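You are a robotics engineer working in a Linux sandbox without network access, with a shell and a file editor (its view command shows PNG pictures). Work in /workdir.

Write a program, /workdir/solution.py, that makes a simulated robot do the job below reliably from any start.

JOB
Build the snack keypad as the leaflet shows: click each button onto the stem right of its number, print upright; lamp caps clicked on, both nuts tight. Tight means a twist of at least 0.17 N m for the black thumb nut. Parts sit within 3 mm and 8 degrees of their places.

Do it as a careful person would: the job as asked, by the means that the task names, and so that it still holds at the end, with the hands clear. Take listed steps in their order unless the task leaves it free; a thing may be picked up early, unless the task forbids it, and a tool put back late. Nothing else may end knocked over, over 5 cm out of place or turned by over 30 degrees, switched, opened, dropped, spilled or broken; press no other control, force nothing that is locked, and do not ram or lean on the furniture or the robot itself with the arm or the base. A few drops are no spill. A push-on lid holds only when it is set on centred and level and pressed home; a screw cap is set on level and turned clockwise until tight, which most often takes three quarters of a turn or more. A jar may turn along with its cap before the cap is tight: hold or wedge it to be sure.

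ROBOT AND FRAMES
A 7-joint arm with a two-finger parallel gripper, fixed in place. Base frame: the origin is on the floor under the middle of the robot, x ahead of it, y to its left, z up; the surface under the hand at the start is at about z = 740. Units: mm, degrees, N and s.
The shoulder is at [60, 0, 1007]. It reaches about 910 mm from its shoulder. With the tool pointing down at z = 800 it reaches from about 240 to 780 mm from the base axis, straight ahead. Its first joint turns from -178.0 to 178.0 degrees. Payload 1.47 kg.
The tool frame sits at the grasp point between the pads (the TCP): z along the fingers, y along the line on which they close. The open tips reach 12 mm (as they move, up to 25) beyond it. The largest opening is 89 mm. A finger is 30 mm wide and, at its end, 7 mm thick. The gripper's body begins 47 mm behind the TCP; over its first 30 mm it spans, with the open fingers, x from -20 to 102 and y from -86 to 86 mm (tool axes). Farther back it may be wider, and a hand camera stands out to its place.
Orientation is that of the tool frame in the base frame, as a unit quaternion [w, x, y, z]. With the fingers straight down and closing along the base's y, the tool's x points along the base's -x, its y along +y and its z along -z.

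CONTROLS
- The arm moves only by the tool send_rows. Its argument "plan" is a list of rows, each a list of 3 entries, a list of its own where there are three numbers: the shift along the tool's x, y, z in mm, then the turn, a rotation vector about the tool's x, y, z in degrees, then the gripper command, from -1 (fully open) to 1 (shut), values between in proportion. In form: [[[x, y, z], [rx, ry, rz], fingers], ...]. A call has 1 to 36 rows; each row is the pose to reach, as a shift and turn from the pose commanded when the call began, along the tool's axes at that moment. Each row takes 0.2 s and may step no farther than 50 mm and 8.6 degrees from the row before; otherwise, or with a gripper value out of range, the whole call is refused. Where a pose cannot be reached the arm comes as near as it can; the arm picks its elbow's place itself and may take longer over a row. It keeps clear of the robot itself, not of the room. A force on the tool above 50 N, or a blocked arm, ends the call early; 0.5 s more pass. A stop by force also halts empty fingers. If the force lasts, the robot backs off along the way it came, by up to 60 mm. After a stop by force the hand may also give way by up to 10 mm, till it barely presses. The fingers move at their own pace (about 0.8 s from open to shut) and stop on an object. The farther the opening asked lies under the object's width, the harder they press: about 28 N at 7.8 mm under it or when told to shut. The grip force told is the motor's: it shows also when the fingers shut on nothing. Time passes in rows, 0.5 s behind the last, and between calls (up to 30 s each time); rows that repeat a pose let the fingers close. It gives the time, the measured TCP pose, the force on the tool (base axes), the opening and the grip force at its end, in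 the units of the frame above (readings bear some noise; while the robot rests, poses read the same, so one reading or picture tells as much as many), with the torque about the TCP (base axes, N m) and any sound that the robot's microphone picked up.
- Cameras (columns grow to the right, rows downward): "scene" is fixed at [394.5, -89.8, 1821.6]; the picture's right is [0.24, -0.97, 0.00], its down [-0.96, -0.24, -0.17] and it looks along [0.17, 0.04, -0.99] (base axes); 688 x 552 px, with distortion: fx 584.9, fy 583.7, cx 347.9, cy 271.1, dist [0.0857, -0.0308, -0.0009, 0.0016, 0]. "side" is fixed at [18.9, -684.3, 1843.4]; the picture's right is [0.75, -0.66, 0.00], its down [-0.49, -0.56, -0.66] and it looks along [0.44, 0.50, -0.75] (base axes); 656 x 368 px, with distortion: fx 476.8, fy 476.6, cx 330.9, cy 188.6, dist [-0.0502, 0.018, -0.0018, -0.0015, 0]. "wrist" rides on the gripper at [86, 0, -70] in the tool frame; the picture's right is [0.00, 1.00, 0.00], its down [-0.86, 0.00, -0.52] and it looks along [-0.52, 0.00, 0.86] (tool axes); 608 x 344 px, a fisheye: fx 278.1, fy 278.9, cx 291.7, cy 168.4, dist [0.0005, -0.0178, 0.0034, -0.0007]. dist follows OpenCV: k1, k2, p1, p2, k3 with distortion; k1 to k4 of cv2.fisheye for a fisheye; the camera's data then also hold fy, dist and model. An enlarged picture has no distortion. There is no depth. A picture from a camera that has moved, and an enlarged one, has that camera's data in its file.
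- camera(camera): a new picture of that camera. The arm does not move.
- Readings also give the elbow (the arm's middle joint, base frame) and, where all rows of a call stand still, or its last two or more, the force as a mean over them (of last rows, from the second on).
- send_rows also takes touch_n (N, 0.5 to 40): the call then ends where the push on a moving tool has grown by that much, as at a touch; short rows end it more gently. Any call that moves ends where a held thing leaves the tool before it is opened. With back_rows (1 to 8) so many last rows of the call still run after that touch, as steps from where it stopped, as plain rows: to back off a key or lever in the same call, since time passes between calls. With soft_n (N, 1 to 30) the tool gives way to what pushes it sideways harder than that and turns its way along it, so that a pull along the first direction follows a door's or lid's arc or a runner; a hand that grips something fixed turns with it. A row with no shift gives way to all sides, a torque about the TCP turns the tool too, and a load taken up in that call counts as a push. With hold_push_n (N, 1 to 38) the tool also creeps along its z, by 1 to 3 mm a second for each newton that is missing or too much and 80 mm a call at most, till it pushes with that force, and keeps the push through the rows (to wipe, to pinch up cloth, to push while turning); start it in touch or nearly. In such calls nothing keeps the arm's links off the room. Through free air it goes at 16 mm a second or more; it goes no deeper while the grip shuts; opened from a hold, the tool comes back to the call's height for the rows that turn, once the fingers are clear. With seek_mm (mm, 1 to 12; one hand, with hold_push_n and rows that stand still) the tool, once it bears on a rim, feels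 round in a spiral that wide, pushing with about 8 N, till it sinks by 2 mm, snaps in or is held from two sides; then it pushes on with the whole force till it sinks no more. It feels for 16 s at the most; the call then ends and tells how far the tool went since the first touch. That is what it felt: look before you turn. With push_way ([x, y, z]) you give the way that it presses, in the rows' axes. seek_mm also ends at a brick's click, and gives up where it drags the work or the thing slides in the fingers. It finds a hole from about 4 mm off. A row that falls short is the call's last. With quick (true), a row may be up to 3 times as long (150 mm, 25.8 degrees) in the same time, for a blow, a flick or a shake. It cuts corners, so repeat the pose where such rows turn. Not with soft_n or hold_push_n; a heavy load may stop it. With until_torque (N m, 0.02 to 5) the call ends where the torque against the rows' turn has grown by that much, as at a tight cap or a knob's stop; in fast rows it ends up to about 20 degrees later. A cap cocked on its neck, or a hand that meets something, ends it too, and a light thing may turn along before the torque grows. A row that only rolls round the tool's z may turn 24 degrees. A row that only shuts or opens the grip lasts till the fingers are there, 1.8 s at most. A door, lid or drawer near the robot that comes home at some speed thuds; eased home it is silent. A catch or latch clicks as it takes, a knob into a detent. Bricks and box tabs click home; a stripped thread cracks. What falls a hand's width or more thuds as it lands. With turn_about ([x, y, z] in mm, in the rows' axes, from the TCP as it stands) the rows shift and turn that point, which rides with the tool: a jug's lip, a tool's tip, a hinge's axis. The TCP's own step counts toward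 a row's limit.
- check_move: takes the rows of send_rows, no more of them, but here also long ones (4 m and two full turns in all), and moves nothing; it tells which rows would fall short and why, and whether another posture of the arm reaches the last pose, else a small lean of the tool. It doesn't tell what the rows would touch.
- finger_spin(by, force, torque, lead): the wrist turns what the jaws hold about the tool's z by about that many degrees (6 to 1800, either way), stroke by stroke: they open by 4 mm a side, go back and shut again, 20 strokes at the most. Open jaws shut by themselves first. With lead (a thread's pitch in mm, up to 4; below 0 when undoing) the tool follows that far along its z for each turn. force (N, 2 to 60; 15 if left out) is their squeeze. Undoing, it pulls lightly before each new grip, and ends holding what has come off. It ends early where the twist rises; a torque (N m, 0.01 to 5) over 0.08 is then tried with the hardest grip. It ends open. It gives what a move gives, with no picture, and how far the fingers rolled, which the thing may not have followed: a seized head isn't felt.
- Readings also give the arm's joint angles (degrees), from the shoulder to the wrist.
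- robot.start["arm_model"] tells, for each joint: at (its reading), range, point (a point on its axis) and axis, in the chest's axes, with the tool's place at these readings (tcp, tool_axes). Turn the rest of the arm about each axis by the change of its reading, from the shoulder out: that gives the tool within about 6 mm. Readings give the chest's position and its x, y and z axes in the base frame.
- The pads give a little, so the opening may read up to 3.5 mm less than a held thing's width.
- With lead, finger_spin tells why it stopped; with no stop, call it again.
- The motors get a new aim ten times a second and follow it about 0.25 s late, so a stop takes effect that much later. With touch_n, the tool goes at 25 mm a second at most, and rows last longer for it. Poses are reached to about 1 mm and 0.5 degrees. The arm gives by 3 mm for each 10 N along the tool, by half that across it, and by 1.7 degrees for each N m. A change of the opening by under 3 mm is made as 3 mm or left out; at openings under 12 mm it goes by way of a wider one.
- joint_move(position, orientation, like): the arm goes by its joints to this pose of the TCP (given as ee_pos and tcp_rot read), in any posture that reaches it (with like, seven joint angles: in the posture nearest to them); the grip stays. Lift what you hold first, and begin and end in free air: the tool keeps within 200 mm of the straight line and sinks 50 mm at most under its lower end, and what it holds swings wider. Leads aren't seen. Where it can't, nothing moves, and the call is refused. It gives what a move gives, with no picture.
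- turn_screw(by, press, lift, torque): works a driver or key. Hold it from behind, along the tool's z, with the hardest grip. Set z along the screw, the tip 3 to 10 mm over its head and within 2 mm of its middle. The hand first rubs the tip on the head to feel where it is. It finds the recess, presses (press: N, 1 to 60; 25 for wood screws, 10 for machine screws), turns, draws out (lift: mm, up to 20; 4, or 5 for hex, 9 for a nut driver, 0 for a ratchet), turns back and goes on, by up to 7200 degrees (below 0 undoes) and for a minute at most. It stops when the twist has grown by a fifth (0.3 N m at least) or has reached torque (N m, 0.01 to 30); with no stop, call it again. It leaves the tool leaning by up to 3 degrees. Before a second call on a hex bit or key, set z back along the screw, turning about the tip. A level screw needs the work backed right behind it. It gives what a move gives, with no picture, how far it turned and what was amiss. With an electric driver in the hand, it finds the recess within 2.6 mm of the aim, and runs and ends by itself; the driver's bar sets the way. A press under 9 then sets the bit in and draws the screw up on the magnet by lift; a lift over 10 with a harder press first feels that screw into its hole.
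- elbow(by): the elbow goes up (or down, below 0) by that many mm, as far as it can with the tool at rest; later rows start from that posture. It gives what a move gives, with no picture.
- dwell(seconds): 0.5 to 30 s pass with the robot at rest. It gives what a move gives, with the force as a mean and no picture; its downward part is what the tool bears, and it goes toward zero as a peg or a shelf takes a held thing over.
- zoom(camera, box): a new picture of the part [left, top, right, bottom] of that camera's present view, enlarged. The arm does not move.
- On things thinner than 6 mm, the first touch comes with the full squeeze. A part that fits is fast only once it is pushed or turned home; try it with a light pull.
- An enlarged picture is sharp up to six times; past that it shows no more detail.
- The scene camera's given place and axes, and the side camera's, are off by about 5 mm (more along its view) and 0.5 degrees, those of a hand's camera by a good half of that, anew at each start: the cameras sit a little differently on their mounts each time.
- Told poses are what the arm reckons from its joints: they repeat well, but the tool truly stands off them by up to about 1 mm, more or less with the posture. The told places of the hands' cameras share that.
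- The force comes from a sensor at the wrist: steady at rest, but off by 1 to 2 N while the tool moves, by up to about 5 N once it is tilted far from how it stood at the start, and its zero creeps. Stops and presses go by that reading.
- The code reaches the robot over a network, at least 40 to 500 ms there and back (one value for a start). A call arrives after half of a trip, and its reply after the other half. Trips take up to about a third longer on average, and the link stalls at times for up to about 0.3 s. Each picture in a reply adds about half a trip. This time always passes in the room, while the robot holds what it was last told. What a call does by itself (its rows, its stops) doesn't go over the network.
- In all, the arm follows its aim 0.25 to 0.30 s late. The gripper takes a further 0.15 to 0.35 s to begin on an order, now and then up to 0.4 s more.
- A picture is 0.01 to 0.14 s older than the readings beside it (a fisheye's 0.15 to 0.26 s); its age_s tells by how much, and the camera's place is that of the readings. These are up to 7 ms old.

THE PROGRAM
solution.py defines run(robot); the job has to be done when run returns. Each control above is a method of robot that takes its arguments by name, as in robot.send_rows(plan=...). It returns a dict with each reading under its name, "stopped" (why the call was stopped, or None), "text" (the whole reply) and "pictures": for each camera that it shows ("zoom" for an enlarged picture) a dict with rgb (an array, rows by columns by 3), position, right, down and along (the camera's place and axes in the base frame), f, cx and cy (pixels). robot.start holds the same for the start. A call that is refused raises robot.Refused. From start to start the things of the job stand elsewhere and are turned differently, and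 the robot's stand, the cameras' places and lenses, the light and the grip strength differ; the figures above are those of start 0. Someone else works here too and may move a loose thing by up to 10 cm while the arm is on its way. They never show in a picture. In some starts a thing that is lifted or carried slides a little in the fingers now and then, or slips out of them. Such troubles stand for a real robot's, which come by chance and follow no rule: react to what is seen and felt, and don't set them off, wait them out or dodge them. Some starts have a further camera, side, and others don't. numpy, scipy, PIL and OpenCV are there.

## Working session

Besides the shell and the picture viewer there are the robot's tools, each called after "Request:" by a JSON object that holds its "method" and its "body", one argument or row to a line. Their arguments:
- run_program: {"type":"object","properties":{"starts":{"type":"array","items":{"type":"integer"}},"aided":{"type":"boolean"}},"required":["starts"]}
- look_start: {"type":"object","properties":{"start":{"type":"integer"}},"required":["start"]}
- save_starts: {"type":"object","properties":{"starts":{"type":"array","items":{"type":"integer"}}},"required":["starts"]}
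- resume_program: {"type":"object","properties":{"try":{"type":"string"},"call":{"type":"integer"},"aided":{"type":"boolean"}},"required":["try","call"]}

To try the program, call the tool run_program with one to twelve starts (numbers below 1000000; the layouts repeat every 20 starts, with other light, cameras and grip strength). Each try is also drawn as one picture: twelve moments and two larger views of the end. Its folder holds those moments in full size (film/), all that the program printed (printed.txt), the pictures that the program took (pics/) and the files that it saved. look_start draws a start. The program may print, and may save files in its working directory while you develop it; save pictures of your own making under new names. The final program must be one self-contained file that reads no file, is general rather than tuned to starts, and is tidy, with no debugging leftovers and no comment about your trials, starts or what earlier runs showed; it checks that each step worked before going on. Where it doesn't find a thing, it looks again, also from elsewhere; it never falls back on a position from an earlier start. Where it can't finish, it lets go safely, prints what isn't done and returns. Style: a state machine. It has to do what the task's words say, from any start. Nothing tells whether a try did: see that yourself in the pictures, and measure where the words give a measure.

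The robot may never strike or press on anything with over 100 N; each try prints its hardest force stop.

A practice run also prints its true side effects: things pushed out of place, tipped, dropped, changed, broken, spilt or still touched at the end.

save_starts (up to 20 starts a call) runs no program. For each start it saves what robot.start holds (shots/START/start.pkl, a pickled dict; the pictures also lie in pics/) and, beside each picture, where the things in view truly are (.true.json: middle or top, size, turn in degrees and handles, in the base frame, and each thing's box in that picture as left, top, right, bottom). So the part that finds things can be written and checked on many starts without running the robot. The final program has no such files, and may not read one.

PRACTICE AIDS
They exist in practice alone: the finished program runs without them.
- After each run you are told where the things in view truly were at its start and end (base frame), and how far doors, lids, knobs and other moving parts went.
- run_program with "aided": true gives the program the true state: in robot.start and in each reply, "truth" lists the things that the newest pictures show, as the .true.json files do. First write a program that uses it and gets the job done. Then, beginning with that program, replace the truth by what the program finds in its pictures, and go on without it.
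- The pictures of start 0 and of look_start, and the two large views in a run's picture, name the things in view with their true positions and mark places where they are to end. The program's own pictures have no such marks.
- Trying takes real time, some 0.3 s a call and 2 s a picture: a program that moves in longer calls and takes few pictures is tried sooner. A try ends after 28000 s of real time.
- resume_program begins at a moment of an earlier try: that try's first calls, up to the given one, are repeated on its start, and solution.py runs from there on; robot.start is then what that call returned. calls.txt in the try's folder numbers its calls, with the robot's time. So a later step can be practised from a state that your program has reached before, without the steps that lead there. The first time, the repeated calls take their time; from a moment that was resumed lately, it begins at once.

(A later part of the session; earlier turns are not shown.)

```bash
cd /workdir && cat src/35_parts.py src/26_prints.py | cut -c1-160; cat dev/debug.py dev/lib.py dev/show.sh dev/build.sh dev/ed.py; ls runs keep
```

```text
# ---------------------------------------------------------------- finding and reading parts

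GOOD_MATCH = 0.4


def print_pattern(name, angle, step, size):
    """A print turned by an angle, laid out like a sheet(), with no mean and unit length."""
    loops = []
    for loop in PRINTS[name].split("/"):
        right, up = np.array([corner.split(",") for corner in loop.split()], float).T / 10
        x, y, _ = turn(UP * angle) @ np.array([up, -right, 0 * up])
        loops.append(np.round((np.column_stack([y, x]) / step + size // 2) * 16).astype(np.int32))
    pattern = cv2.fillPoly(np.zeros((size, size), np.uint8), loops, 255, cv2.LINE_AA, 4).astype(np.float32)
    disc = np.hypot(*(np.indices(pattern.shape) - size // 2)) <= size // 2
    pattern = (pattern - pattern[disc].mean()) * disc
    return pattern / np.linalg.norm(pattern)


def read_print(view, pose, names, most_turn=180):
    """Which of some names a button bears, and its pose turned to match; no name where none is made out."""
    step, size = 0.12, 127
    face = view.sample(sheet(pose @ Pose(UP * 9.7), 8.8, 8.8, step))[..., 0]
    strokes = cv2.MORPH_TOPHAT if COLOURS[names[0]] in ("red", "blue") else cv2.MORPH_BLACKHAT
    face = cv2.morphologyEx(face, strokes, cv2.getStructuringElement(cv2.MORPH_ELLIPSE, (29, 29)))
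    disc = np.hypot(*(np.indices(face.shape) - len(face) // 2)) <= len(face) // 2 - 4
    face = (face - np.median(face[disc])) * disc
    face = (face / (np.linalg.norm(face[disc] - face[disc].mean()) + 1e-6)).astype(np.float32)

    def rate(name, angle):
        return cv2.matchTemplate(face, print_pattern(name, angle, step, size), cv2.TM_CCORR).max(), name, angle

    rough = sorted((rate(name, angle) for name in names for angle in range(-most_turn, most_turn, 8)), reverse=True)
    score, name, angle = max(rate(name, angle + d) for _, name, angle in rough[:4] for d in np.arange(-4, 4.1, 0.5))
    return (name, pose @ Pose(np.zeros(3), turn(UP * angle))) if score > 0.72 else (None, pose)


def toward(axis, rot=np.eye(3)):
    """An orientation turned the shortest way until its z lies along an axis."""
    hinge = np.cross(rot[:, 2], axis)
    hinge = unit(hinge) if np.linalg.norm(hinge) > 1e-6 else rot[:, 0]
    return turn(hinge * angle_between(rot[:, 2], axis)) @ rot


def agreement(view, kind, pose, colour):
    """How well a part at a pose explains a picture: its colour ends at its outline, its creases show."""
    points, across, outline = kind.shape.edges_seen(pose, view.camera.at)
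    edge = contrast(view, points[:, None], across[:, None] * 0.6, True, colour)[:, 0]
    offset, clear = find_edges(view, points, across, outline, 0.25, None)
    sharp = clear * np.exp(-(offset / 0.3) ** 2)
    return float(np.mean((0.7 * np.minimum(edge, 0.8) + 0.4 * sharp)[outline])
                 + 0.3 * np.sum(sharp[~outline] - 0.3) / outline.sum())


def rough_poses(view, kinds, colour, near):
    """The likeliest ways in which a part stands, lies or leans near a point, judged from above."""
    families = [[UP], [level(a) * 0.45 + UP for a in range(0, 360, 45)],
                *[[level(a + b + c) for b in (0, 15, 30) for c in (0, 180)] for a in (0, 45, 90, 135)]]
    guesses = []
    for kind, axes in itertools.product(kinds, families):
        tried = [slide_shape(view, kind.shape, Pose(near, toward(axis)), 8, colour) for axis in axes]
        guesses.append((kind, *max(tried, key=lambda t: t[1])))
    return [guess[:2] for guess in sorted(guesses, key=lambda g: 0.05 * (10 < g[1].lean < 80) - g[2])[:4]]


def nudged(view, kind, pose, colour, reach=2.5):
    """A part's pose shifted a little along the floor to where a picture shows it, and its agreement there."""
    seen, _ = slide_shape(view, kind.shape, pose, reach, colour, step=0.5)
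    seen, _ = fit_shape([view], kind.shape, seen, (1, 1, 0.01, 0.01, 0.01, 3), colour, (0.6, 0.4, 0.25))
    return seen, agreement(view, kind, seen, colour)


def resting_poses(views, kind, guess, colour, floors):
    """A guess fitted flat on each floor, and leaning freely, each with the doubt that attaches to it."""
    above, shape = views[0], kind.shape
    if abs(guess.lean - 90) < 1 or abs(guess.axis[2]) > 0.99:
        for floor in floors:
            flat = Pose(above.at_height(guess.at, floor + kind.height(guess.axis)), guess.rot)
            yield fit_shape([above], shape, flat, (2, 2, 0.01, 0.01, 0.01, 10), colour)[0], 0.0
    pose, _ = fit_shape([above], shape, guess, (2, 2, 0.5, 5, 5, 8), colour, (1, 0.6, 0.4))
    ways = unit(pose.at - above.camera.at) * 1.5, unit(np.cross(pose.at - views[1].camera.at, UP)) / 5
    pose, _ = slide_shape(views[1], shape, pose, 8, colour, ways)
    pose, _ = fit_shape(views, shape, pose, (2, 2, 3, 8, 8, 8), colour)
    if pose.at[2] - kind.height(pose.axis) > min(floors) - 2:
        yield pose, 0.25 if min(pose.lean, abs(pose.lean - 90)) < 8 else 0.08


def locate(views, guesses, colour, floors):
    """The kind, label and pose of the part that fits the views best, and its agreement with each.

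    The first view is from above. A print that can be read tells which end of a button is its top.
    """
    found = []
    for (kind, guess), flip in itertools.product(guesses, (0, 180)):
        for pose, doubt in resting_poses(views, kind, guess @ Pose(np.zeros(3), turn(EX * flip)), colour, floors):
            seen, marks = zip(*[nudged(view, kind, pose, colour) for view in views])
            doubt += 0.15 * (pose.lean > 150) + 0.02 * max(np.sum((s.at - pose.at) ** 2) for s in seen)
            found.append((np.mean(marks) - doubt, kind, pose, seen, marks))
    found.sort(key=lambda f: -f[0])
    for merit, kind, pose, seen, marks in found[:5]:
        slant, k = min((angle_between(view.camera.at - pose.at, pose.axis), k) for k, view in enumerate(views))
        if kind is BUTTON and slant < 65 and merit > found[0][0] - 0.25:
            label, turned = read_print(views[k], seen[k], [name for name in PRINTS if COLOURS[name] == colour])
            if label:
                return kind, label, Pose(pose.at, toward(pose.axis, turned.rot)), marks
    _, kind, pose, _, marks = found[0]
    return kind, None, pose, marks


def measure_hold(view, part, expected):
    """The pose of a part that is held upright, or None if it has slid or tipped in the fingers."""
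    kind, colour = part.kind, part.colour
    seen, match = nudged(view, kind, expected, colour, 1.5)
    tipped, _ = fit_shape([view], kind.shape, seen, (1, 1, 0.01, 4, 4, 0.01), colour)
    slid = np.linalg.norm(seen.at - expected.at) > 1.5 or angle_between(tipped.axis, expected.axis) > 3.5
    if match < GOOD_MATCH or slid:
        return None
    label, seen = read_print(view, seen, [part.label], 40) if kind is BUTTON else (None, seen)
    return seen if label == part.label else None


class Map:
    """Pictures laid flat on one height, a mm to a cell; rows run along x and columns along y."""

    def __init__(self, views, middle, half_x, half_y):
        self.views, self.points = views, sheet(Pose(np.array(middle, float)), half_x, half_y, 1.0)
        self.tones = np.zeros(self.points.shape, np.float32)
        self.covered = np.zeros(self.points.shape[:2], bool)
        for view in views:
            shown = view.shows(self.points, 2) & (view.sample(self.points, view.hidden) == 0)
            self.tones[shown] = view.sample(self.points)[shown] + [view.exposure - views[0].exposure, 0, 0]
            self.covered |= shown

    def shows_around(self, point):
        cell = np.round(self.views[0].at_height(point, self.points[0, 0, 2]) - self.points[0, 0])[:2].astype(int)
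        return bool(np.all(cell >= 14) and self.covered[cell[0] - 14:, cell[1] - 14:][:29, :29].sum() == 29 * 29)

    def mask(self, colour):
        return (colour_share(self.tones, colour) > 0.5) & self.covered

    def patches(self, mask, close=5, thin=7):
        """The cells of each solid patch of a mask, largest first."""
        mask = mask.astype(np.uint8)
        for operation, size in ((cv2.MORPH_CLOSE, close), (cv2.MORPH_OPEN, thin)):
            mask = cv2.morphologyEx(mask, operation, cv2.getStructuringElement(cv2.MORPH_ELLIPSE, (size, size)))
        cells = ndimage.value_indices(ndimage.label(mask)[0], ignore_value=0)
        return sorted(cells.values(), key=lambda c: -len(c[0]))

    def rectangle(self, cells, z):
        """The pose and half sizes of the rectangle round a patch that lies at height z; y is its long way."""
        points = self.views[0].at_height(self.points[cells], z)
        (x, y), sides, angle = cv2.minAreaRect(points[:, :2].astype(np.float32))
        yaw = (angle + (90 if sides[0] > sides[1] else 0) + 90) % 180 - 90
        return Pose(np.array([x, y, z]), turn(UP * yaw)), np.sort(sides) / 2

    def mat_cells(self):
        _, warm, green = np.moveaxis(self.tones, -1, 0)
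        patches = self.patches((warm > -0.6) & (warm < -0.02) & (abs(green) < 0.15) & self.covered, 3, 15)
        return patches[0] if patches and len(patches[0][0]) > 3000 else None

    def balance(self, cells):
        """Takes out the camera's colour cast, judged by cells of the mat, and gives it."""
        cast = np.median(self.tones[cells], axis=0)[1:] - MAT_TONES
        for tones in (self.tones, *[view.tones for view in self.views]):
            tones[..., 1:] -= cast
        return cast

    def best_view(self, point):
        return min(self.views, key=lambda v: np.linalg.norm(v.project(point) - np.array(v.rgb.shape[1::-1]) / 2))

    def panel(self, colour, shape, z, allowed=True):
        """The pose of the board or the plate, found by its colour, size and edges; or None."""
        for cells in self.patches(self.mask(colour) & allowed, 9, 9)[:4]:
            pose, half = self.rectangle(cells, z)
            if np.all(abs(half - PLATE_HALF) < 22):
                view = self.best_view(pose.at)
                turned = [pose @ Pose(np.zeros(3), turn(UP * a)) for a in (0, 180)]
                pose, _ = max((slide_shape(view, shape, p, 16) for p in turned), key=lambda t: t[1])
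                return fit_shape(self.views, shape, pose, (3, 3, 0.01, 0.01, 0.01, 3), reaches=(2, 1, 0.6))[0]
        return None

    def clutter(self, allowed):
        """The cells of each large thing that is neither table nor mat."""
        odd = np.any([self.mask(colour) for colour in set(COLOURS.values())], axis=0)
        return [cells for cells in self.patches(odd & allowed, 9, 31) if len(cells[0]) > 2500]

    def spots(self, allowed, colours):
        """The colour and place of each patch of a part's size, clearest first."""
        disc = cv2.getStructuringElement(cv2.MORPH_ELLIPSE, (19, 19)).astype(np.float32)
        peaks = []
        for colour in sorted(colours):
            share = (colour_share(self.tones, colour) * (self.covered & allowed)).astype(np.float32)
            inside = cv2.GaussianBlur(cv2.filter2D(share, -1, disc / disc.sum()), (0, 0), 2)
            smooth = np.pad(cv2.blur(share, (7, 7)), 24)
            for cell in np.argwhere((inside > 0.25) & (inside == cv2.dilate(inside, np.uint8(disc)))):
                ring = np.array([smooth[tuple(cell + 24 + np.int32(level(a)[:2] * 23))] for a in range(0, 360, 20)])
                clear = inside[tuple(cell)] - ring.mean() - 0.7 * np.minimum(ring[:9], ring[9:]).max()
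                peaks.append((clear * (0.7 if colour in ("white", "black") else 1), colour, self.points[tuple(cell)]))
        spots = []
        for clear, colour, point in sorted(peaks, key=lambda p: -p[0]):
            if clear > 0.36 and all(np.linalg.norm(point - other) > 19 for _, other in spots):
                spots.append((colour, point))
        return spots


# The outlines of the prints, as right,up corners in tenths of a mm; a slash starts a new loop.
PRINTS = {
    "1": "-8,47 -29,33 -30,18 -27,18 -11,28 -8,28 -8,-31 -10,-33 -30,-33 -31,-45 -23,-47 32,-47 33,-45 32,-33 "
         "14,-33 12,-31 12,46 9,47",
    "2": "-19,44 -30,34 -33,25 -32,21 -16,20 -10,30 1,32 8,28 10,18 5,9 -29,-24 -34,-34 -34,-46 30,-46 30,-32 "
         "-11,-31 -8,-26 17,-5 25,6 29,19 26,34 20,42 11,46 -7,47",
    "3": "-8,47 -18,44 -25,39 -32,29 -33,22 -31,20 -16,20 -10,29 -4,32 3,31 8,27 10,21 9,14 3,9 -10,8 -12,-4 "
         "-10,-7 2,-8 8,-11 12,-17 11,-25 6,-31 -2,-32 -11,-29 -17,-19 -33,-20 -35,-24 -30,-35 -22,-43 -9,-47 "
         "7,-47 22,-41 31,-29 32,-18 29,-9 23,-3 14,1 26,11 29,19 29,27 25,37 18,43 5,47",
    "4": "5,25 5,-12 -19,-13 -18,-8 / 21,48 4,47 1,46 -37,-14 -37,-24 -35,-27 4,-27 5,-45 7,-47 23,-47 24,-28 "
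         "35,-27 37,-24 36,-14 25,-13 24,-11 24,46",
    "5": "-28,45 -31,-4 -17,-5 -8,1 1,2 7,-1 11,-5 13,-18 10,-27 2,-33 -9,-32 -19,-22 -33,-24 -32,-30 -25,-39 "
         "-16,-44 0,-46 13,-43 21,-38 28,-28 30,-18 29,-3 21,9 12,14 -1,15 -14,10 -14,30 -11,34 23,34 24,36 24,45",
    "6": "27,-27 27,-44 43,-44 43,-27 / -22,1 -15,0 -11,-2 -7,-7 -5,-14 -8,-27 -12,-31 -17,-33 -27,-30 -31,-26 "
         "-33,-18 -31,-5 / -22,46 -35,41 -45,30 -50,15 -51,-7 -48,-25 -42,-36 -31,-44 -17,-46 -4,-43 5,-36 10,-27 "
         "11,-15 8,1 3,7 -4,11 -20,12 -34,5 -33,19 -26,31 -15,33 -6,24 8,27 5,36 -1,42 -9,45",
    "7": "29,45 -32,45 -32,34 -30,33 10,33 13,31 -4,4 -12,-12 -18,-32 -18,-46 -1,-45 1,-28 7,-8 30,33",
    "8": "-8,-5 5,-5 12,-12 12,-26 6,-34 -7,-35 -14,-29 -16,-22 -15,-13 / -6,34 4,34 10,28 10,15 4,8 -6,7 -13,14 "
         "-14,27 -11,32 / -11,45 -23,40 -31,29 -31,20 -30,13 -25,7 -17,1 -26,-4 -30,-9 -33,-17 -32,-28 -27,-38 "
         "-18,-44 -5,-46 12,-45 24,-38 30,-27 30,-18 28,-9 23,-3 14,1 26,13 28,20 27,30 23,37 15,43 2,46",
    "9": "27,-27 26,-44 43,-45 43,-27 / -24,33 -18,33 -13,30 -7,19 -9,6 -18,-1 -25,0 -30,2 -35,11 -33,26 -30,30 / "
         "-24,46 -38,43 -47,35 -52,21 -51,7 -45,-5 -34,-12 -19,-12 -7,-5 -6,-11 -8,-22 -11,-28 -19,-33 -29,-32 "
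         "-36,-25 -48,-26 -50,-28 -45,-37 -39,-43 -28,-46 -19,-46 -6,-42 5,-30 10,-14 11,11 7,28 2,37 -7,44",
    "10": "29,29 35,28 39,24 42,7 40,-19 36,-25 31,-27 24,-26 21,-23 18,-5 20,22 24,27 / -24,38 -37,38 -55,26 "
          "-54,17 -40,26 -37,24 -36,-12 -37,-26 -55,-28 -55,-37 -7,-37 -5,-36 -6,-28 -20,-28 -23,-26 / 27,39 15,36 "
          "8,26 5,13 4,-7 7,-22 13,-32 21,-37 34,-38 43,-35 51,-26 55,-12 55,9 53,22 48,32 40,38",
    "11": "26,38 7,25 8,17 22,25 26,24 26,-25 23,-28 7,-28 7,-37 56,-37 56,-28 42,-28 39,-25 39,37 / -37,38 -54,27 "
          "-55,18 -52,17 -40,25 -37,24 -36,-25 -39,-28 -55,-28 -55,-36 -54,-37 -6,-37 -6,-28 -20,-28 -23,-25 -23,37",
    "12": "-37,36 -55,23 -54,16 -40,24 -37,23 -37,-27 -39,-29 -55,-30 -55,-37 -53,-39 -7,-39 -5,-34 -6,-30 -20,-29 "
          "-23,-27 -23,35 / 16,35 8,28 5,18 17,17 22,25 32,27 39,23 41,15 35,4 7,-22 4,-29 4,-38 55,-38 54,-28 "
          "24,-28 21,-26 23,-22 50,4 54,13 52,27 47,33 38,37 27,37",
    "C": "-14,46 -31,37 -40,24 -44,4 -41,-20 -34,-33 -19,-44 -4,-47 19,-45 35,-35 41,-26 42,-20 26,-15 20,-24 "
         "12,-30 1,-32 -11,-29 -19,-22 -23,-12 -24,2 -23,14 -15,27 -3,32 6,32 15,29 25,17 39,20 41,24 34,36 22,44 "
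         "8,47",
}


# ---- development logging (not part of the final program)
import pickle, time, traceback
np.set_printoptions(precision=2, suppress=True, linewidth=200)
LOG = []
_out = open('dbg.txt', 'w'); _print = print
def print(*a, **k):
    if len(a) == 1 and not a[0].startswith(' ') and 'call' not in a[0] and (': ' in a[0] or 'built' in a[0]): _print(a[0][:110]); a = ('!! ' + a[0],)
    _print(*a, file=_out, flush=True)
STOP_AFTER = None
def P(p):
    return None if p is None else f"{np.round(p.at,1)} lean{p.lean:.1f} yaw{p.yaw:.0f} ax{bearing(p.axis):.0f}"
def _spy(name, show):
    f = globals()[name]
    def g(*a, **k):
        r = f(*a, **k); show(a, r); return r
    globals()[name] = g
def _pack(v):
    return dict(png=cv2.imencode('.jpg', v.rgb, [cv2.IMWRITE_JPEG_QUALITY, 96])[1], at=v.camera.at, rot=v.camera.rot, f=v.focal, mid=v.middle, cast=JOB.arm.casts['wrist'].copy())
def _log(tag, views, **k):
    LOG.append(dict(tag=tag, step=JOB.name, views=[_pack(v) for v in views], **k))
def _pp(p): return None if p is None else (p.at, p.rot)
def _loc(a, r):
    print('   locate', a[2], r[0].name, r[1], P(r[2]), np.array(r[3]))
    _log('locate', a[0], colour=a[2], kind=r[0].name, label=r[1], pose=_pp(r[2]), match=r[3], floors=a[3], board=_pp(JOB.bench.board), mat=_pp(JOB.bench.mat), mat_half=JOB.bench.mat_half, guesses=[(k.name, _pp(p)) for k, p in a[1]], near=JOB.part.pose.at)
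_spy('locate', _loc)
_spy('calibrate', lambda a, r: (print('   calib', r[0].at, turn_vector(r[0].rot), P(r[1]), round(r[2], 2)), _log('calib', a[0], kind='board', guess=_pp(a[1]), pose=_pp(r[1]))))
def _mh(a, r):
    s, m = nudged(a[0], a[1].kind, a[2], a[1].colour, 1.5); print('   hold', 'OK' if r else 'BAD', s.at - a[2].at, 'tip %.1f' % angle_between(_fit([a[0]], a[1].kind.shape, s, (1, 1, 0.01, 4, 4, 0.01), a[1].colour)[0].axis, a[2].axis), 'm %.2f' % m, r and 'dyaw %.1f' % wrap(r.yaw - a[2].yaw))
    _log('hold', [a[0]], colour=a[1].colour, kind=a[1].kind.name, pose=_pp(r), guess=_pp(a[2]))
_spy('measure_hold', _mh)
def _nu(a, r):
    if __import__('sys')._getframe(2).f_code.co_name == 'pick':
        print('   seen', r[0].at - a[2].at, 'm %.2f' % r[1]); _log('pick', [a[0]], colour=a[3], kind=a[1].name, pose=_pp(r[0]), guess=_pp(a[2]))
_spy('nudged', _nu)
_fit = fit_shape
def fit_shape(views, shape, guess, spread, colour=None, reaches=(1.5, 1, 0.6, 0.4, 0.25, 0.2)):
    r = _fit(views, shape, guess, spread, colour, reaches)
    import sys
    who = sys._getframe(1).f_code.co_name
    if who in ('pick', 'align', 'verify', 'find_plate', 'lift_plate', 'lay_plate', 'verify_plate', 'note_mat_edge', 'tighten'):
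        kind = next((k for k in (BUTTON, CAP, NUT) if k.shape is shape), None)
        sname = kind.name if kind else next((n for n in ('STEM', 'STUD', 'PLATE') if globals()[n] is shape), 'mat')
        print('   fit', who, sname, r[0].at - guess.at, turn_vector(r[0].rot @ guess.rot.T), f'score {r[1]:.2f}', kind and f'agree {agreement(views[0], kind, r[0], colour):.2f}')
        _log(who, views, kind=sname, colour=colour, pose=_pp(r[0]), guess=_pp(guess))
    return r
class Spy:
    def __init__(s, r): s.r = r; s.n = 0
    def __getattr__(s, k):
        v = getattr(s.r, k)
        if k in ('start', 'Refused') or not callable(v): return v
        def f(**a):
            s.n += 1
            try: r = v(**a)
            except s.r.Refused as e: print('    ', s.n, k, 'REFUSED', e, np.round(a.get('position', 0)), np.round(a.get('like', 0)), JOB.arm.angles); raise
            opts = {q: w for q, w in a.items() if q not in ('plan', 'position', 'orientation', 'like', 'box', 'camera')}
            opts.pop('push_way', 0)
            if k != 'zoom' and (r.get('stopped') or r.get('heard') or set(opts) - {'touch_n'} or STATE[0] in ('click', 'screw', 'lay_plate', 'press_on_top', 'pull_off')):
                print('    ', s.n, k, opts, r['ee_pos'], 'F', r['contact_force'], 'T', r['wrist_torque'], 'w', r['grip_width'], (r['stopped'] or '')[:90], r.get('heard', ''), r.get('fingers rolled', ''))
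            return r
        return f
STATE = ['']
def _state(name):
    f = getattr(Job, name)
    def g(self):
        STATE[0] = name; t = time.process_time(); n = self.robot.n
        print(f'{name} [{self.left_to_do[:1]}] call {n} t={self.arm.reading["time"]:.0f}')
        r = f(self)
        if name == 'plan' and self.move: print('   move', self.part.colour, 'fits' if self.move.fits else 'restage', P(self.move.pick), '->', P(self.move.release), f'cpu {time.process_time()-t:.1f}')
        if name in ('calibrate', 'search'): print('   parts', [(p.colour, *np.round(p.pose.at[:2]).astype(int).tolist()) for p in self.bench.parts], 'plate', P(self.bench.plate), 'clutter', np.round(self.bench.clutter).tolist(), self.arm.casts)
        if name == 'pick' and self.held is not None: print('   held', P(self.held), 'w', self.arm.width, 'q', np.round(self.arm.angles))
        if name == 'align': print('   release', P(self.move.release), 'offset', self.arm.offset)
        if name.startswith('verify'): print('   REPORT', getattr(self, 'report', None))
        if name == 'step_done' and STOP_AFTER and self.bench.fitted[-1] == STOP_AFTER: return None
        return r
    setattr(Job, name, g)
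for _n in 'find_board calibrate search examine plan pick set_down align click screw tighten verify step_done find_plate lift_plate lay_plate verify_plate recover give_up finish press_on_top pull_off unscrew'.split():
    if hasattr(Job, _n): _state(_n)
def run(robot):
    global JOB
    JOB = Job(Spy(robot))
    try: JOB.run()
    except Exception: traceback.print_exc(file=__import__('sys').stdout)
    pickle.dump(LOG, open('log.pkl', 'wb'))
    _print('END', JOB.left_to_do[:1], 'calls', JOB.robot.n, 'cpu', round(time.process_time()), 't', JOB.arm.reading['time'])
import sys,glob,pickle,json,time
sys.path.insert(0,'/workdir/dev')
from mont import mont
import numpy as np
np.set_printoptions(precision=2,suppress=True,linewidth=170)
exec(compile(''.join(open(f).read() for f in sorted(glob.glob('/workdir/src/*.py'))),'SRC','exec'))
def save(im): cv2.imwrite('/workdir/tmp/m.png',im)
def log12(s): return pickle.load(open(f'/workdir/runs/012_start{s}/log.pkl','rb'))
def draw(view,items,centre=None,half=None,size=300):
    "items: list of (shape,pose); crop about centre"
    im=view.rgb[...,::-1]; 
    if centre is None: c=np.array(im.shape[1::-1])/2; h=max(im.shape)/2
    else: c=view.project(centre); h=half/view.pixel_size(centre)
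    k=size/2/h; M=np.array([[k,0,size/2-k*c[0]],[0,k,size/2-k*c[1]]])
    im=cv2.warpAffine(np.ascontiguousarray(im),M,(size,size)); im=(255*(im/255.)**.75).astype(np.uint8)
    for shape,pose in items:
        P,a,o=shape.edges_seen(pose,view.camera.at)
        for uv,oo in zip(view.project(P)*k+M[:,2],o):
            if abs(uv).max()<5000: cv2.circle(im,(int(uv[0]*16),int(uv[1]*16)),10,(255,0,255) if oo else (0,255,0),-1,cv2.LINE_AA,4)
    return im
def sharp(views,shape,pose):
    s=[]
    for v in views:
        P,a,o=shape.edges_seen(pose,v.camera.at)
        c=contrast(v,P[:,None],a[:,None]*1.5*v.pixel_size(pose.at),o[:,None],None)[:,0]
        s.append(np.mean((c/(c+.15))[v.shows(P)]))
    return np.mean(s)
def tune(cases,make,x0,spread,steps=(.3,.15,.07),colour=None):
    "cases: list of [views,pose]"
    x=np.array(x0,float)
    for st in steps:
        for rep in range(2):
            sh=make(x)
            for c in cases: c[1]=fit_shape(c[0],sh,c[1],spread,None,(.4,.25,.15))[0]
            for k in range(len(x)):
                tr=[x+np.eye(len(x))[k]*st*d for d in (-3,-2,-1,0,1,2,3)]
                sc=[np.mean([sharp(c[0],s,c[1]) for c in cases]) for s in map(make,tr)]
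                x=tr[int(np.argmax(sc))]
        print(x,round(max(sc),3))
    return x
def unpack(d):
    v=View(dict(rgb=cv2.imdecode(d['png'],1),position=d['at'],right=d['rot'][:,0],down=d['rot'][:,1],along=d['rot'][:,2],f=d['f'],cx=d['mid'][0],cy=d['mid'][1]),d['cast']); return v
KN=dict(button=BUTTON,cap=CAP,nut=NUT)
SH=dict(button=BUTTON.shape,cap=CAP.shape,nut=NUT.shape,STEM=STEM,STUD=STUD,PLATE=PLATE)
def logs(pattern,tags=None,kind=None):
    out=[]
    for f in sorted(glob.glob(f'/workdir/runs/{pattern}/log.pkl')):
        for e in pickle.load(open(f,'rb')):
            if (tags is None or e['tag'] in tags) and (kind is None or e['kind']==kind):
                e['run']=f.split('/')[-2]; e['views']=[unpack(d) for d in e['views']]
                for k in ('pose','guess'):
                    if e.get(k) is not None: e[k]=Pose(*e[k])
                out.append(e)
    return out
#!/bin/bash
# show.sh run-glob [regex]
for d in /workdir/runs/$1; do echo "=== $(basename $d)"; grep -E "${2:-.}" $d/dbg.txt | sed 's/stopped in row [0-9]*: the force on the tool changed by as much.*pos/TOUCH/; s/\[\[//; s/\]\]//' | cut -c1-${3:-220}; done
#!/bin/bash
# build.sh [extra files]: src/*.py + extras -> solution.py
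cd /workdir; cat src/*.py "$@" > solution.py; python3 -m py_compile solution.py && wc -l solution.py
def sub(f,a,b,n=1):
    f='/workdir/'+f; s=open(f).read(); assert s.count(a)>=1,(f,a); open(f,'w').write(s.replace(a,b) if n==0 else s.replace(a,b,n))
def between(f,a,b,new):
    f='/workdir/'+f; s=open(f).read(); i=s.index(a); j=s.index(b,i) if b else len(s); open(f,'w').write(s[:i]+new+s[j:])
keep:
src_020

runs:
002_start0
003_start0
004_start7
005_start7
006_start7
007_start7
008_start7
009_start7
010_start7
011_start7
012_start1
012_start19
012_start25
012_start31
012_start52
013_start31
014_start7
015_start7
016_start1
016_start31
016_start7
017_start1
017_start25
017_start31
017_start7
018_start103
018_start104
018_start105
018_start108
018_start112
018_start117
019_start121
019_start125
019_start128
019_start132
020_start141
020_start145
020_start148
020_start152
```

```bash
cd /workdir && for s in 141 145 148 152; do echo == $s; grep -n -B22 -A3 "did not go onto" runs/020_start$s/dbg.txt | sed 's/stopped in row [0-9]*: the force on the tool changed by as much.*pos/TOUCH/' | cut -c1-200 | grep -v "^.*fit \|seen\|examine\|locate" | head -70; done
```

```text
== 141
182-     245 send_rows {} [730.4, 10.8, 808.7] F [-0.4, 0.3, -0.4] T [-0.06, -0.08, -0.01] w 26.5   
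183-     246 send_rows {} [729.3, 11.3, 850.9] F [-0.4, 0.0, -0.8] T [-0.02, -0.06, 0.0] w 26.5   
184-verify [['3']] call 246 t=403
186-   REPORT (array([0.24, 0.25, 0.44]), 0.9830285288196834, '3', 1.5002924873867016)
187-step_done [['3']] call 247 t=403
188-plan [['4']] call 247 t=403
189-   move blue fits [ 623.4 -304.7  782.3] lean180.0 yaw-51 ax174 -> [730.7 -28.2 809. ] lean180.0 yaw-36 ax42 cpu 0.3
190-pick [['4']] call 247 t=403
192-   held [ 0.4 -0.  23.1] lean179.9 yaw-36 ax65 w 21.6 q [-27.  41.  -1.  81.   1.  57.  22.]
193-align [['4']] call 254 t=413
194-   hold OK [ 0.11 -0.06 -0.  ] tip 1.0 m 0.79 dyaw 0.1
196-   release [730.7 -27.6 808.3] lean179.9 yaw-36 ax-101 offset [0.65 0.42 0.18]
197-click [['4']] call 256 t=415
198-     257 send_rows {'touch_n': 4} [730.1, -28.0, 824.6] F [-0.3, 0.2, -0.7] T [-0.05, -0.07, -0.01] w 21.6   
199-     258 send_rows {'touch_n': 4} [730.0, -27.8, 820.0] F [-0.7, 0.2, -0.8] T [-0.05, -0.12, 0.0] w 21.6   
200-     259 send_rows {'touch_n': 4} [729.9, -27.9, 818.3] F [-0.2, 0.4, -0.9] T [-0.07, -0.05, 0.0] w 21.6   
201-     260 send_rows {'touch_n': 2} [730.6, -27.4, 813.0] F [-0.5, 0.4, -0.4] T [-0.03, -0.07, 0.0] w 21.6 TOUCH  
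202-     261 send_rows {'hold_push_n': 4, 'soft_n': 1.25} [730.4, -27.2, 812.9] F [-1.4, 0.6, 4.2] T [0.04, -0.03, 0.0] w 21.6   
203-     262 send_rows {'hold_push_n': 4, 'soft_n': 1.25} [730.3, -27.1, 812.8] F [-1.1, 1.0, 4.2] T [-0.02, 0.01, 0.0] w 21.6   
204:!! 4: it did not go onto its post
205-recover [['4']] call 262 t=426
206-align [['4']] call 263 t=427
207-   hold OK [-0.28  0.4  -0.  ] tip 1.0 m 0.81 dyaw -0.4
--
395-     487 send_rows {} [657.7, 49.4, 808.1] F [0.3, 1.3, -0.8] T [-0.23, 0.04, 0.01] w 26.5   
396-     488 send_rows {} [656.8, 49.2, 850.1] F [0.3, 1.4, -0.8] T [-0.24, 0.05, 0.0] w 26.5   
397-verify [['10']] call 488 t=802
399-   REPORT (array([-0.01, -0.22,  0.41]), 1.0337093391545225, '10', -0.49939196598899116)
400-step_done [['10']] call 489 t=802
401-plan [['11']] call 489 t=802
402-   move yellow fits [ 679.1 -200.1  782.3] lean180.0 yaw-21 ax180 -> [658.9  10.3 809. ] lean180.0 yaw-36 ax42 cpu 0.2
403-pick [['11']] call 489 t=802
405-   held [ 0.4  0.  23.4] lean179.6 yaw-36 ax-157 w 21.6 q [-17.  44.  -2.  77.   1.  60.   3.]
406-align [['11']] call 497 t=814
407-   hold OK [-0.01  0.04 -0.  ] tip 0.2 m 0.86 dyaw -0.4
409-   release [659.2  10.3 808.6] lean179.6 yaw-36 ax121 offset [ 1.03 -0.69  0.19]
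410-click [['11']] call 500 t=819
411-     501 send_rows {'touch_n': 4} [658.0, 11.2, 825.0] F [0.2, 1.1, -0.5] T [-0.19, 0.04, 0.01] w 21.6   
412-     502 send_rows {'touch_n': 4} [658.3, 11.0, 820.7] F [0.3, 1.4, -0.8] T [-0.24, 0.07, 0.02] w 21.6   
413-     503 send_rows {'touch_n': 4} [658.1, 10.7, 817.3] F [0.2, 1.3, -0.7] T [-0.21, 0.05, 0.01] w 21.6   
414-     504 send_rows {'touch_n': 2} [658.3, 11.3, 812.7] F [0.1, 1.6, -0.6] T [-0.27, 0.03, 0.0] w 21.6 TOUCH  
415-     505 send_rows {'hold_push_n': 4, 'soft_n': 1.25} [658.3, 11.3, 812.9] F [-0.6, 1.6, 3.6] T [-0.22, 0.13, 0.01] w 21.6   
416-     506 send_rows {'hold_push_n': 4, 'soft_n': 1.25} [658.3, 11.3, 812.8] F [-0.6, 1.5, 3.5] T [-0.21, 0.12, 0.01] w 21.6   
417:!! 11: it did not go onto its post
418-recover [['11']] call 506 t=830
419-align [['11']] call 507 t=831
420-   hold OK [-0.25  0.09 -0.  ] tip 0.4 m 0.87 dyaw 0.6
422-   release [659.5  10.  808.6] lean179.6 yaw-37 ax121 offset [ 0.94 -0.56 -0.17]
423-click [['11']] call 510 t=833
424-     511 send_rows {'touch_n': 4} [658.3, 11.0, 824.7] F [0.5, 1.4, -0.9] T [-0.24, 0.08, 0.02] w 21.6   
425-     512 send_rows {'touch_n': 4} [658.4, 10.4, 820.6] F [0.5, 1.4, -0.9] T [-0.24, 0.08, 0.01] w 21.6   
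426-     513 send_rows {'touch_n': 4} [658.4, 10.4, 818.5] F [0.3, 1.4, -0.8] T [-0.23, 0.05, 0.0] w 21.6   
427-     514 send_rows {'touch_n': 2} [658.6, 10.9, 812.9] F [0.3, 1.5, -0.5] T [-0.23, 0.1, 0.01] w 21.6 TOUCH  
428-     515 send_rows {'hold_push_n': 4, 'soft_n': 1.25} [658.6, 11.0, 812.9] F [-0.6, 1.6, 3.7] T [-0.21, 0.08, 0.01] w 21.6   
429-     516 send_rows {'hold_push_n': 4, 'soft_n': 1.25} [658.6, 11.0, 812.8] F [-0.3, 1.4, 3.6] T [-0.18, 0.1, 0.01] w 21.6   
430:!! 11: it did not go onto its post
431-recover [['11']] call 516 t=845
432-set_down [['11']] call 517 t=846
433-     523 send_rows {'touch_n': 1.5} [686.0, -148.3, 781.7] F [0.1, 1.2, -0.1] T [-0.21, 0.06, 0.02] w 21.6 TOUCH  
== 145
256-     356 send_rows {} [593.5, -13.5, 807.8] F [0.0, 0.5, -0.1] T [-0.09, 0.04, 0.0] w 26.8   
257-     357 send_rows {} [592.8, -13.2, 850.2] F [0.1, 0.4, 0.0] T [-0.07, 0.04, -0.01] w 26.8   
258-verify [['5']] call 357 t=565
260-   REPORT (array([ 0.46, -0.3 , -0.59]), 0.966873346387978, '5', 0.9999101372242478)
261-step_done [['5']] call 358 t=565
262-plan [['6']] call 358 t=565
263-   move white fits [ 576.8 -244.4  781.6] lean180.0 yaw-21 ax124 -> [593.9 -50.5 808.3] lean180.0 yaw-35 ax140 cpu 0.2
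264-pick [['6']] call 358 t=565
266-   held [-0.4  0.  23.9] lean179.7 yaw-36 ax16 w 21.6 q [-24.  28.  -1. 103.   1.  49.  -5.]
267-align [['6']] call 366 t=577
268-   hold OK [-0.33  0.01 -0.  ] tip 0.5 m 0.74 dyaw 0.5
270-   release [594.4 -49.4 808.5] lean179.7 yaw-36 ax-52 offset [0.21 0.7  0.5 ]
271-click [['6']] call 369 t=580
272-     370 send_rows {'touch_n': 4} [594.8, -50.1, 824.7] F [0.2, 0.3, 0.1] T [-0.05, 0.07, -0.01] w 21.6   
273-     371 send_rows {'touch_n': 4} [594.1, -51.2, 820.5] F [0.2, 0.3, -0.1] T [-0.05, 0.06, 0.0] w 21.6   
274-     372 send_rows {'touch_n': 4} [593.8, -49.6, 816.9] F [0.4, 0.6, 0.0] T [-0.09, 0.08, -0.02] w 21.6   
275-     373 send_rows {'touch_n': 2} [594.3, -50.1, 812.7] F [0.3, 0.1, 0.0] T [-0.09, 0.08, -0.01] w 21.6 TOUCH  
276-     374 send_rows {'hold_push_n': 4, 'soft_n': 1.25} [594.6, -50.4, 812.5] F [0.2, -0.2, 3.0] T [-0.11, 0.08, -0.01] w 21.6   
277-     375 send_rows {'hold_push_n': 4, 'soft_n': 1.25} [594.6, -50.4, 812.4] F [-0.8, -0.1, 4.8] T [-0.12, 0.12, -0.01] w 21.6   
278:!! 6: it did not go onto its post
279-recover [['6']] call 375 t=591
280-align [['6']] call 376 t=592
281-   hold OK [ 0.18  0.04 -0.  ] tip 0.4 m 0.75 dyaw -0.3
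== 148
== 152
231-     280 send_rows {} [589.9, -12.7, 839.2] F [0.1, -0.1, -0.2] T [0.01, 0.01, -0.03] w 0.0   
232-     281 send_rows {} [589.9, -12.7, 839.2] F [0.0, -0.1, -0.2] T [0.01, 0.0, -0.03] w 26.6   
233-verify [['5']] call 281 t=450
235-   REPORT (array([-0.05, -0.38,  0.7 ]), 0.893207706004111, '5', 2.000229381844264)
236-step_done [['5']] call 282 t=450
237-plan [['6']] call 282 t=450
238-   move white fits [ 575.6 -244.3  781.9] lean180.0 yaw-20 ax149 -> [592.7 -50.7 808.6] lean180.0 yaw-36 ax136 cpu 0.2
239-pick [['6']] call 282 t=450
241-   held [-0.6  0.  23.5] lean179.6 yaw-36 ax-44 w 21.5 q [-25.  28.  -1. 103.   1.  49.  -6.]
242-align [['6']] call 290 t=463
243-   hold OK [-0.29 -0.3  -0.  ] tip 0.5 m 0.76 dyaw 0.3
245-   release [593.  -51.3 808.4] lean179.6 yaw-36 ax8 offset [-0.86 -0.42  0.35]
246-click [['6']] call 293 t=467
247-     294 send_rows {'touch_n': 4} [593.9, -49.7, 824.1] F [0.1, -0.1, -0.1] T [0.01, 0.02, -0.03] w 21.5   
248-     295 send_rows {'touch_n': 4} [594.0, -50.5, 820.0] F [0.2, 0.0, 0.0] T [-0.01, 0.03, -0.02] w 21.5   
249-     296 send_rows {'touch_n': 4} [594.4, -51.6, 817.7] F [0.0, 0.1, 0.0] T [-0.03, 0.0, -0.03] w 21.5   
250-     297 send_rows {'touch_n': 2} [593.7, -50.7, 812.3] F [0.0, -0.1, 0.0] T [0.0, 0.0, -0.02] w 21.5 TOUCH  
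251-     298 send_rows {'hold_push_n': 4, 'soft_n': 1.25} [593.8, -50.8, 812.5] F [-0.1, 0.6, 3.2] T [0.02, 0.03, -0.02] w 21.5   
252-     299 send_rows {'hold_push_n': 4, 'soft_n': 1.25} [593.5, -50.7, 812.2] F [-0.6, 0.7, 3.7] T [0.02, 0.01, -0.02] w 21.5   
253:!! 6: it did not go onto its post
254-recover [['6']] call 299 t=479
255-align [['6']] call 300 t=480
256-   hold OK [-0.01 -0.26 -0.  ] tip 0.8 m 0.75 dyaw 0.3
```

```bash
cd /workdir && grep -n -A30 "^find_plate" runs/020_start141/dbg.txt | head -50 | cut -c1-220; grep -n "lift_plate" -A8 runs/020_start145/dbg.txt | cut -c1-220 | head -60; sed -n '588,615p' runs/020_start141/calls.txt | cut -c1-250
```

```text
491:find_plate [['plate']] call 590 t=960
492-   fit find_plate PLATE [-0.13 -0.15  1.64] [ 0.34 -0.3   0.11] score 0.92 None
493-lift_plate [['plate']] call 595 t=967
494-   fit lift_plate PLATE [ 0.52  0.07 -0.  ] [ 0.  -0.  -0.1] score 0.44 None
495-!! plate: the fingers met something on the way down
496-recover [['plate']] call 603 t=978
497:find_plate [['plate']] call 605 t=982
498-   fit find_plate PLATE [ 0.3  -0.58  1.37] [ 0.29 -0.12  0.07] score 0.92 None
499-lift_plate [['plate']] call 609 t=986
500-   fit lift_plate PLATE [ 0.69  0.21 -0.  ] [ 0.   -0.    0.01] score 0.59 None
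501-!! plate: the fingers met something on the way down
502-recover [['plate']] call 617 t=996
503:find_plate [['plate']] call 619 t=999
504-   fit find_plate PLATE [-0.23  0.22  0.04] [ 0.45 -0.72  0.18] score 0.92 None
505-lift_plate [['plate']] call 623 t=1003
506-   fit lift_plate PLATE [ 0.66 -0.14 -0.  ] [ 0.   -0.   -0.07] score 0.36 None
507-!! plate: the fingers met something on the way down
508-recover [['plate']] call 631 t=1014
509:find_plate [['plate']] call 633 t=1018
510-   fit find_plate PLATE [-0.58  0.39 -2.22] [ 0.27 -0.58  0.18] score 0.91 None
511-lift_plate [['plate']] call 637 t=1022
512-   fit lift_plate PLATE [-0.13 -0.64 -0.  ] [ 0.    0.   -0.12] score 0.51 None
513-!! plate: the fingers met something on the way down
514-recover [['plate']] call 645 t=1033
515:find_plate [['plate']] call 647 t=1036
516-   fit find_plate PLATE [ 0.16 -0.36  1.21] [ 0.3  -0.12  0.11] score 0.93 None
517-lift_plate [['plate']] call 651 t=1041
518-   fit lift_plate PLATE [0.74 0.33 0.  ] [ 0.   -0.   -0.08] score 0.65 None
519-!! plate: the fingers met something on the way down
520-recover [['plate']] call 659 t=1052
521:find_plate [['plate']] call 661 t=1056
522-   fit find_plate PLATE [-0.3  -0.27  0.07] [ 0.31 -0.47  0.09] score 0.93 None
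523-lift_plate [['plate']] call 665 t=1060
524-   fit lift_plate PLATE [ 0.39 -0.59 -0.  ] [ 0.   -0.   -0.02] score 0.43 None
525-!! plate: the fingers met something on the way down
526-recover [['plate']] call 673 t=1070
527:find_plate [['plate']] call 675 t=1074
528-   fit find_plate PLATE [-0.2   0.74 -0.28] [ 0.41 -0.57  0.16] score 0.91 None
529-lift_plate [['plate']] call 679 t=1079
530-   fit lift_plate PLATE [ 0.54 -1.32  0.  ] [-0.    0.   -0.35] score 0.40 None
531-!! plate: the fingers met something on the way down
532-recover [['plate']] call 687 t=1090
533:find_plate [['plate']] call 689 t=1094
534-   fit find_plate PLATE [0.26 0.53 0.64] [ 0.33 -0.08  0.17] score 0.92 None
535-lift_plate [['plate']] call 693 t=1098
536-   fit lift_plate PLATE [ 0.94 -0.91 -0.  ] [-0.   -0.   -0.12] score 0.55 None
537-!! plate: the fingers met something on the way down
538-recover [['plate']] call 701 t=1111
539:find_plate [['plate']] call 703 t=1115
540-   fit find_plate PLATE [-0.39 -0.09 -1.13] [ 0.3  -0.48  0.1 ] score 0.93 None
446:lift_plate [['plate']] call 533 t=835
447:   fit lift_plate PLATE [ 0.29 -1.69 -0.  ] [0.   0.   0.22] score 0.63 None
448-lay_plate [['plate']] call 541 t=849
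449-     542 joint_move {} [658.7, -78.3, 873.5] F [1.1, 0.0, -1.1] T [-0.04, 0.14, -0.01] w 52.0   
450-     543 send_rows {} [659.2, -77.0, 843.5] F [0.9, 0.3, -1.2] T [-0.05, 0.1, -0.01] w 52.0   
451-   fit lay_plate PLATE [-0.61 -0.38 -0.8 ] [ 0.25  0.19 -0.25] score 0.47 None
452-     546 send_rows {'touch_n': 4} [659.5, -78.1, 840.6] F [0.8, 0.1, -0.9] T [-0.03, 0.11, -0.01] w 52.0   
453-     547 send_rows {'touch_n': 4} [659.6, -76.4, 835.7] F [0.8, 0.2, -1.0] T [-0.05, 0.1, -0.01] w 52.0   
454-     548 send_rows {'touch_n': 4} [660.2, -77.7, 833.4] F [0.8, 0.3, -1.1] T [-0.06, 0.1, -0.02] w 52.0   
455-     549 send_rows {'touch_n': 3} [660.1, -77.3, 815.1] F [-0.2, 0.2, 1.5] T [-0.47, -0.04, -0.11] w 52.0 stopped in row 12: the force on the tool changed by as much as was asked; the commanded po  
588 959.8 s zoom
589 962.1 s joint_move
590 962.2 s zoom
591 965.3 s joint_move
592 966.7 s send_rows
593 966.8 s zoom
594 968.7 s send_rows
595 970.0 s send_rows
596 971.2 s send_rows
597 973.5 s joint_move
598 975.1 s send_rows
599 975.1 s zoom
600 975.3 s zoom
601 977.6 s send_rows
602 979.2 s send_rows
603 981.6 s send_rows
604 983.5 s joint_move
605 983.6 s zoom
606 985.7 s joint_move
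607 985.8 s zoom
608 987.3 s send_rows
609 988.5 s send_rows
610 990.0 s send_rows
611 992.0 s joint_move
612 993.9 s send_rows
613 994.0 s zoom
614 994.1 s zoom
615 996.0 s send_rows
```

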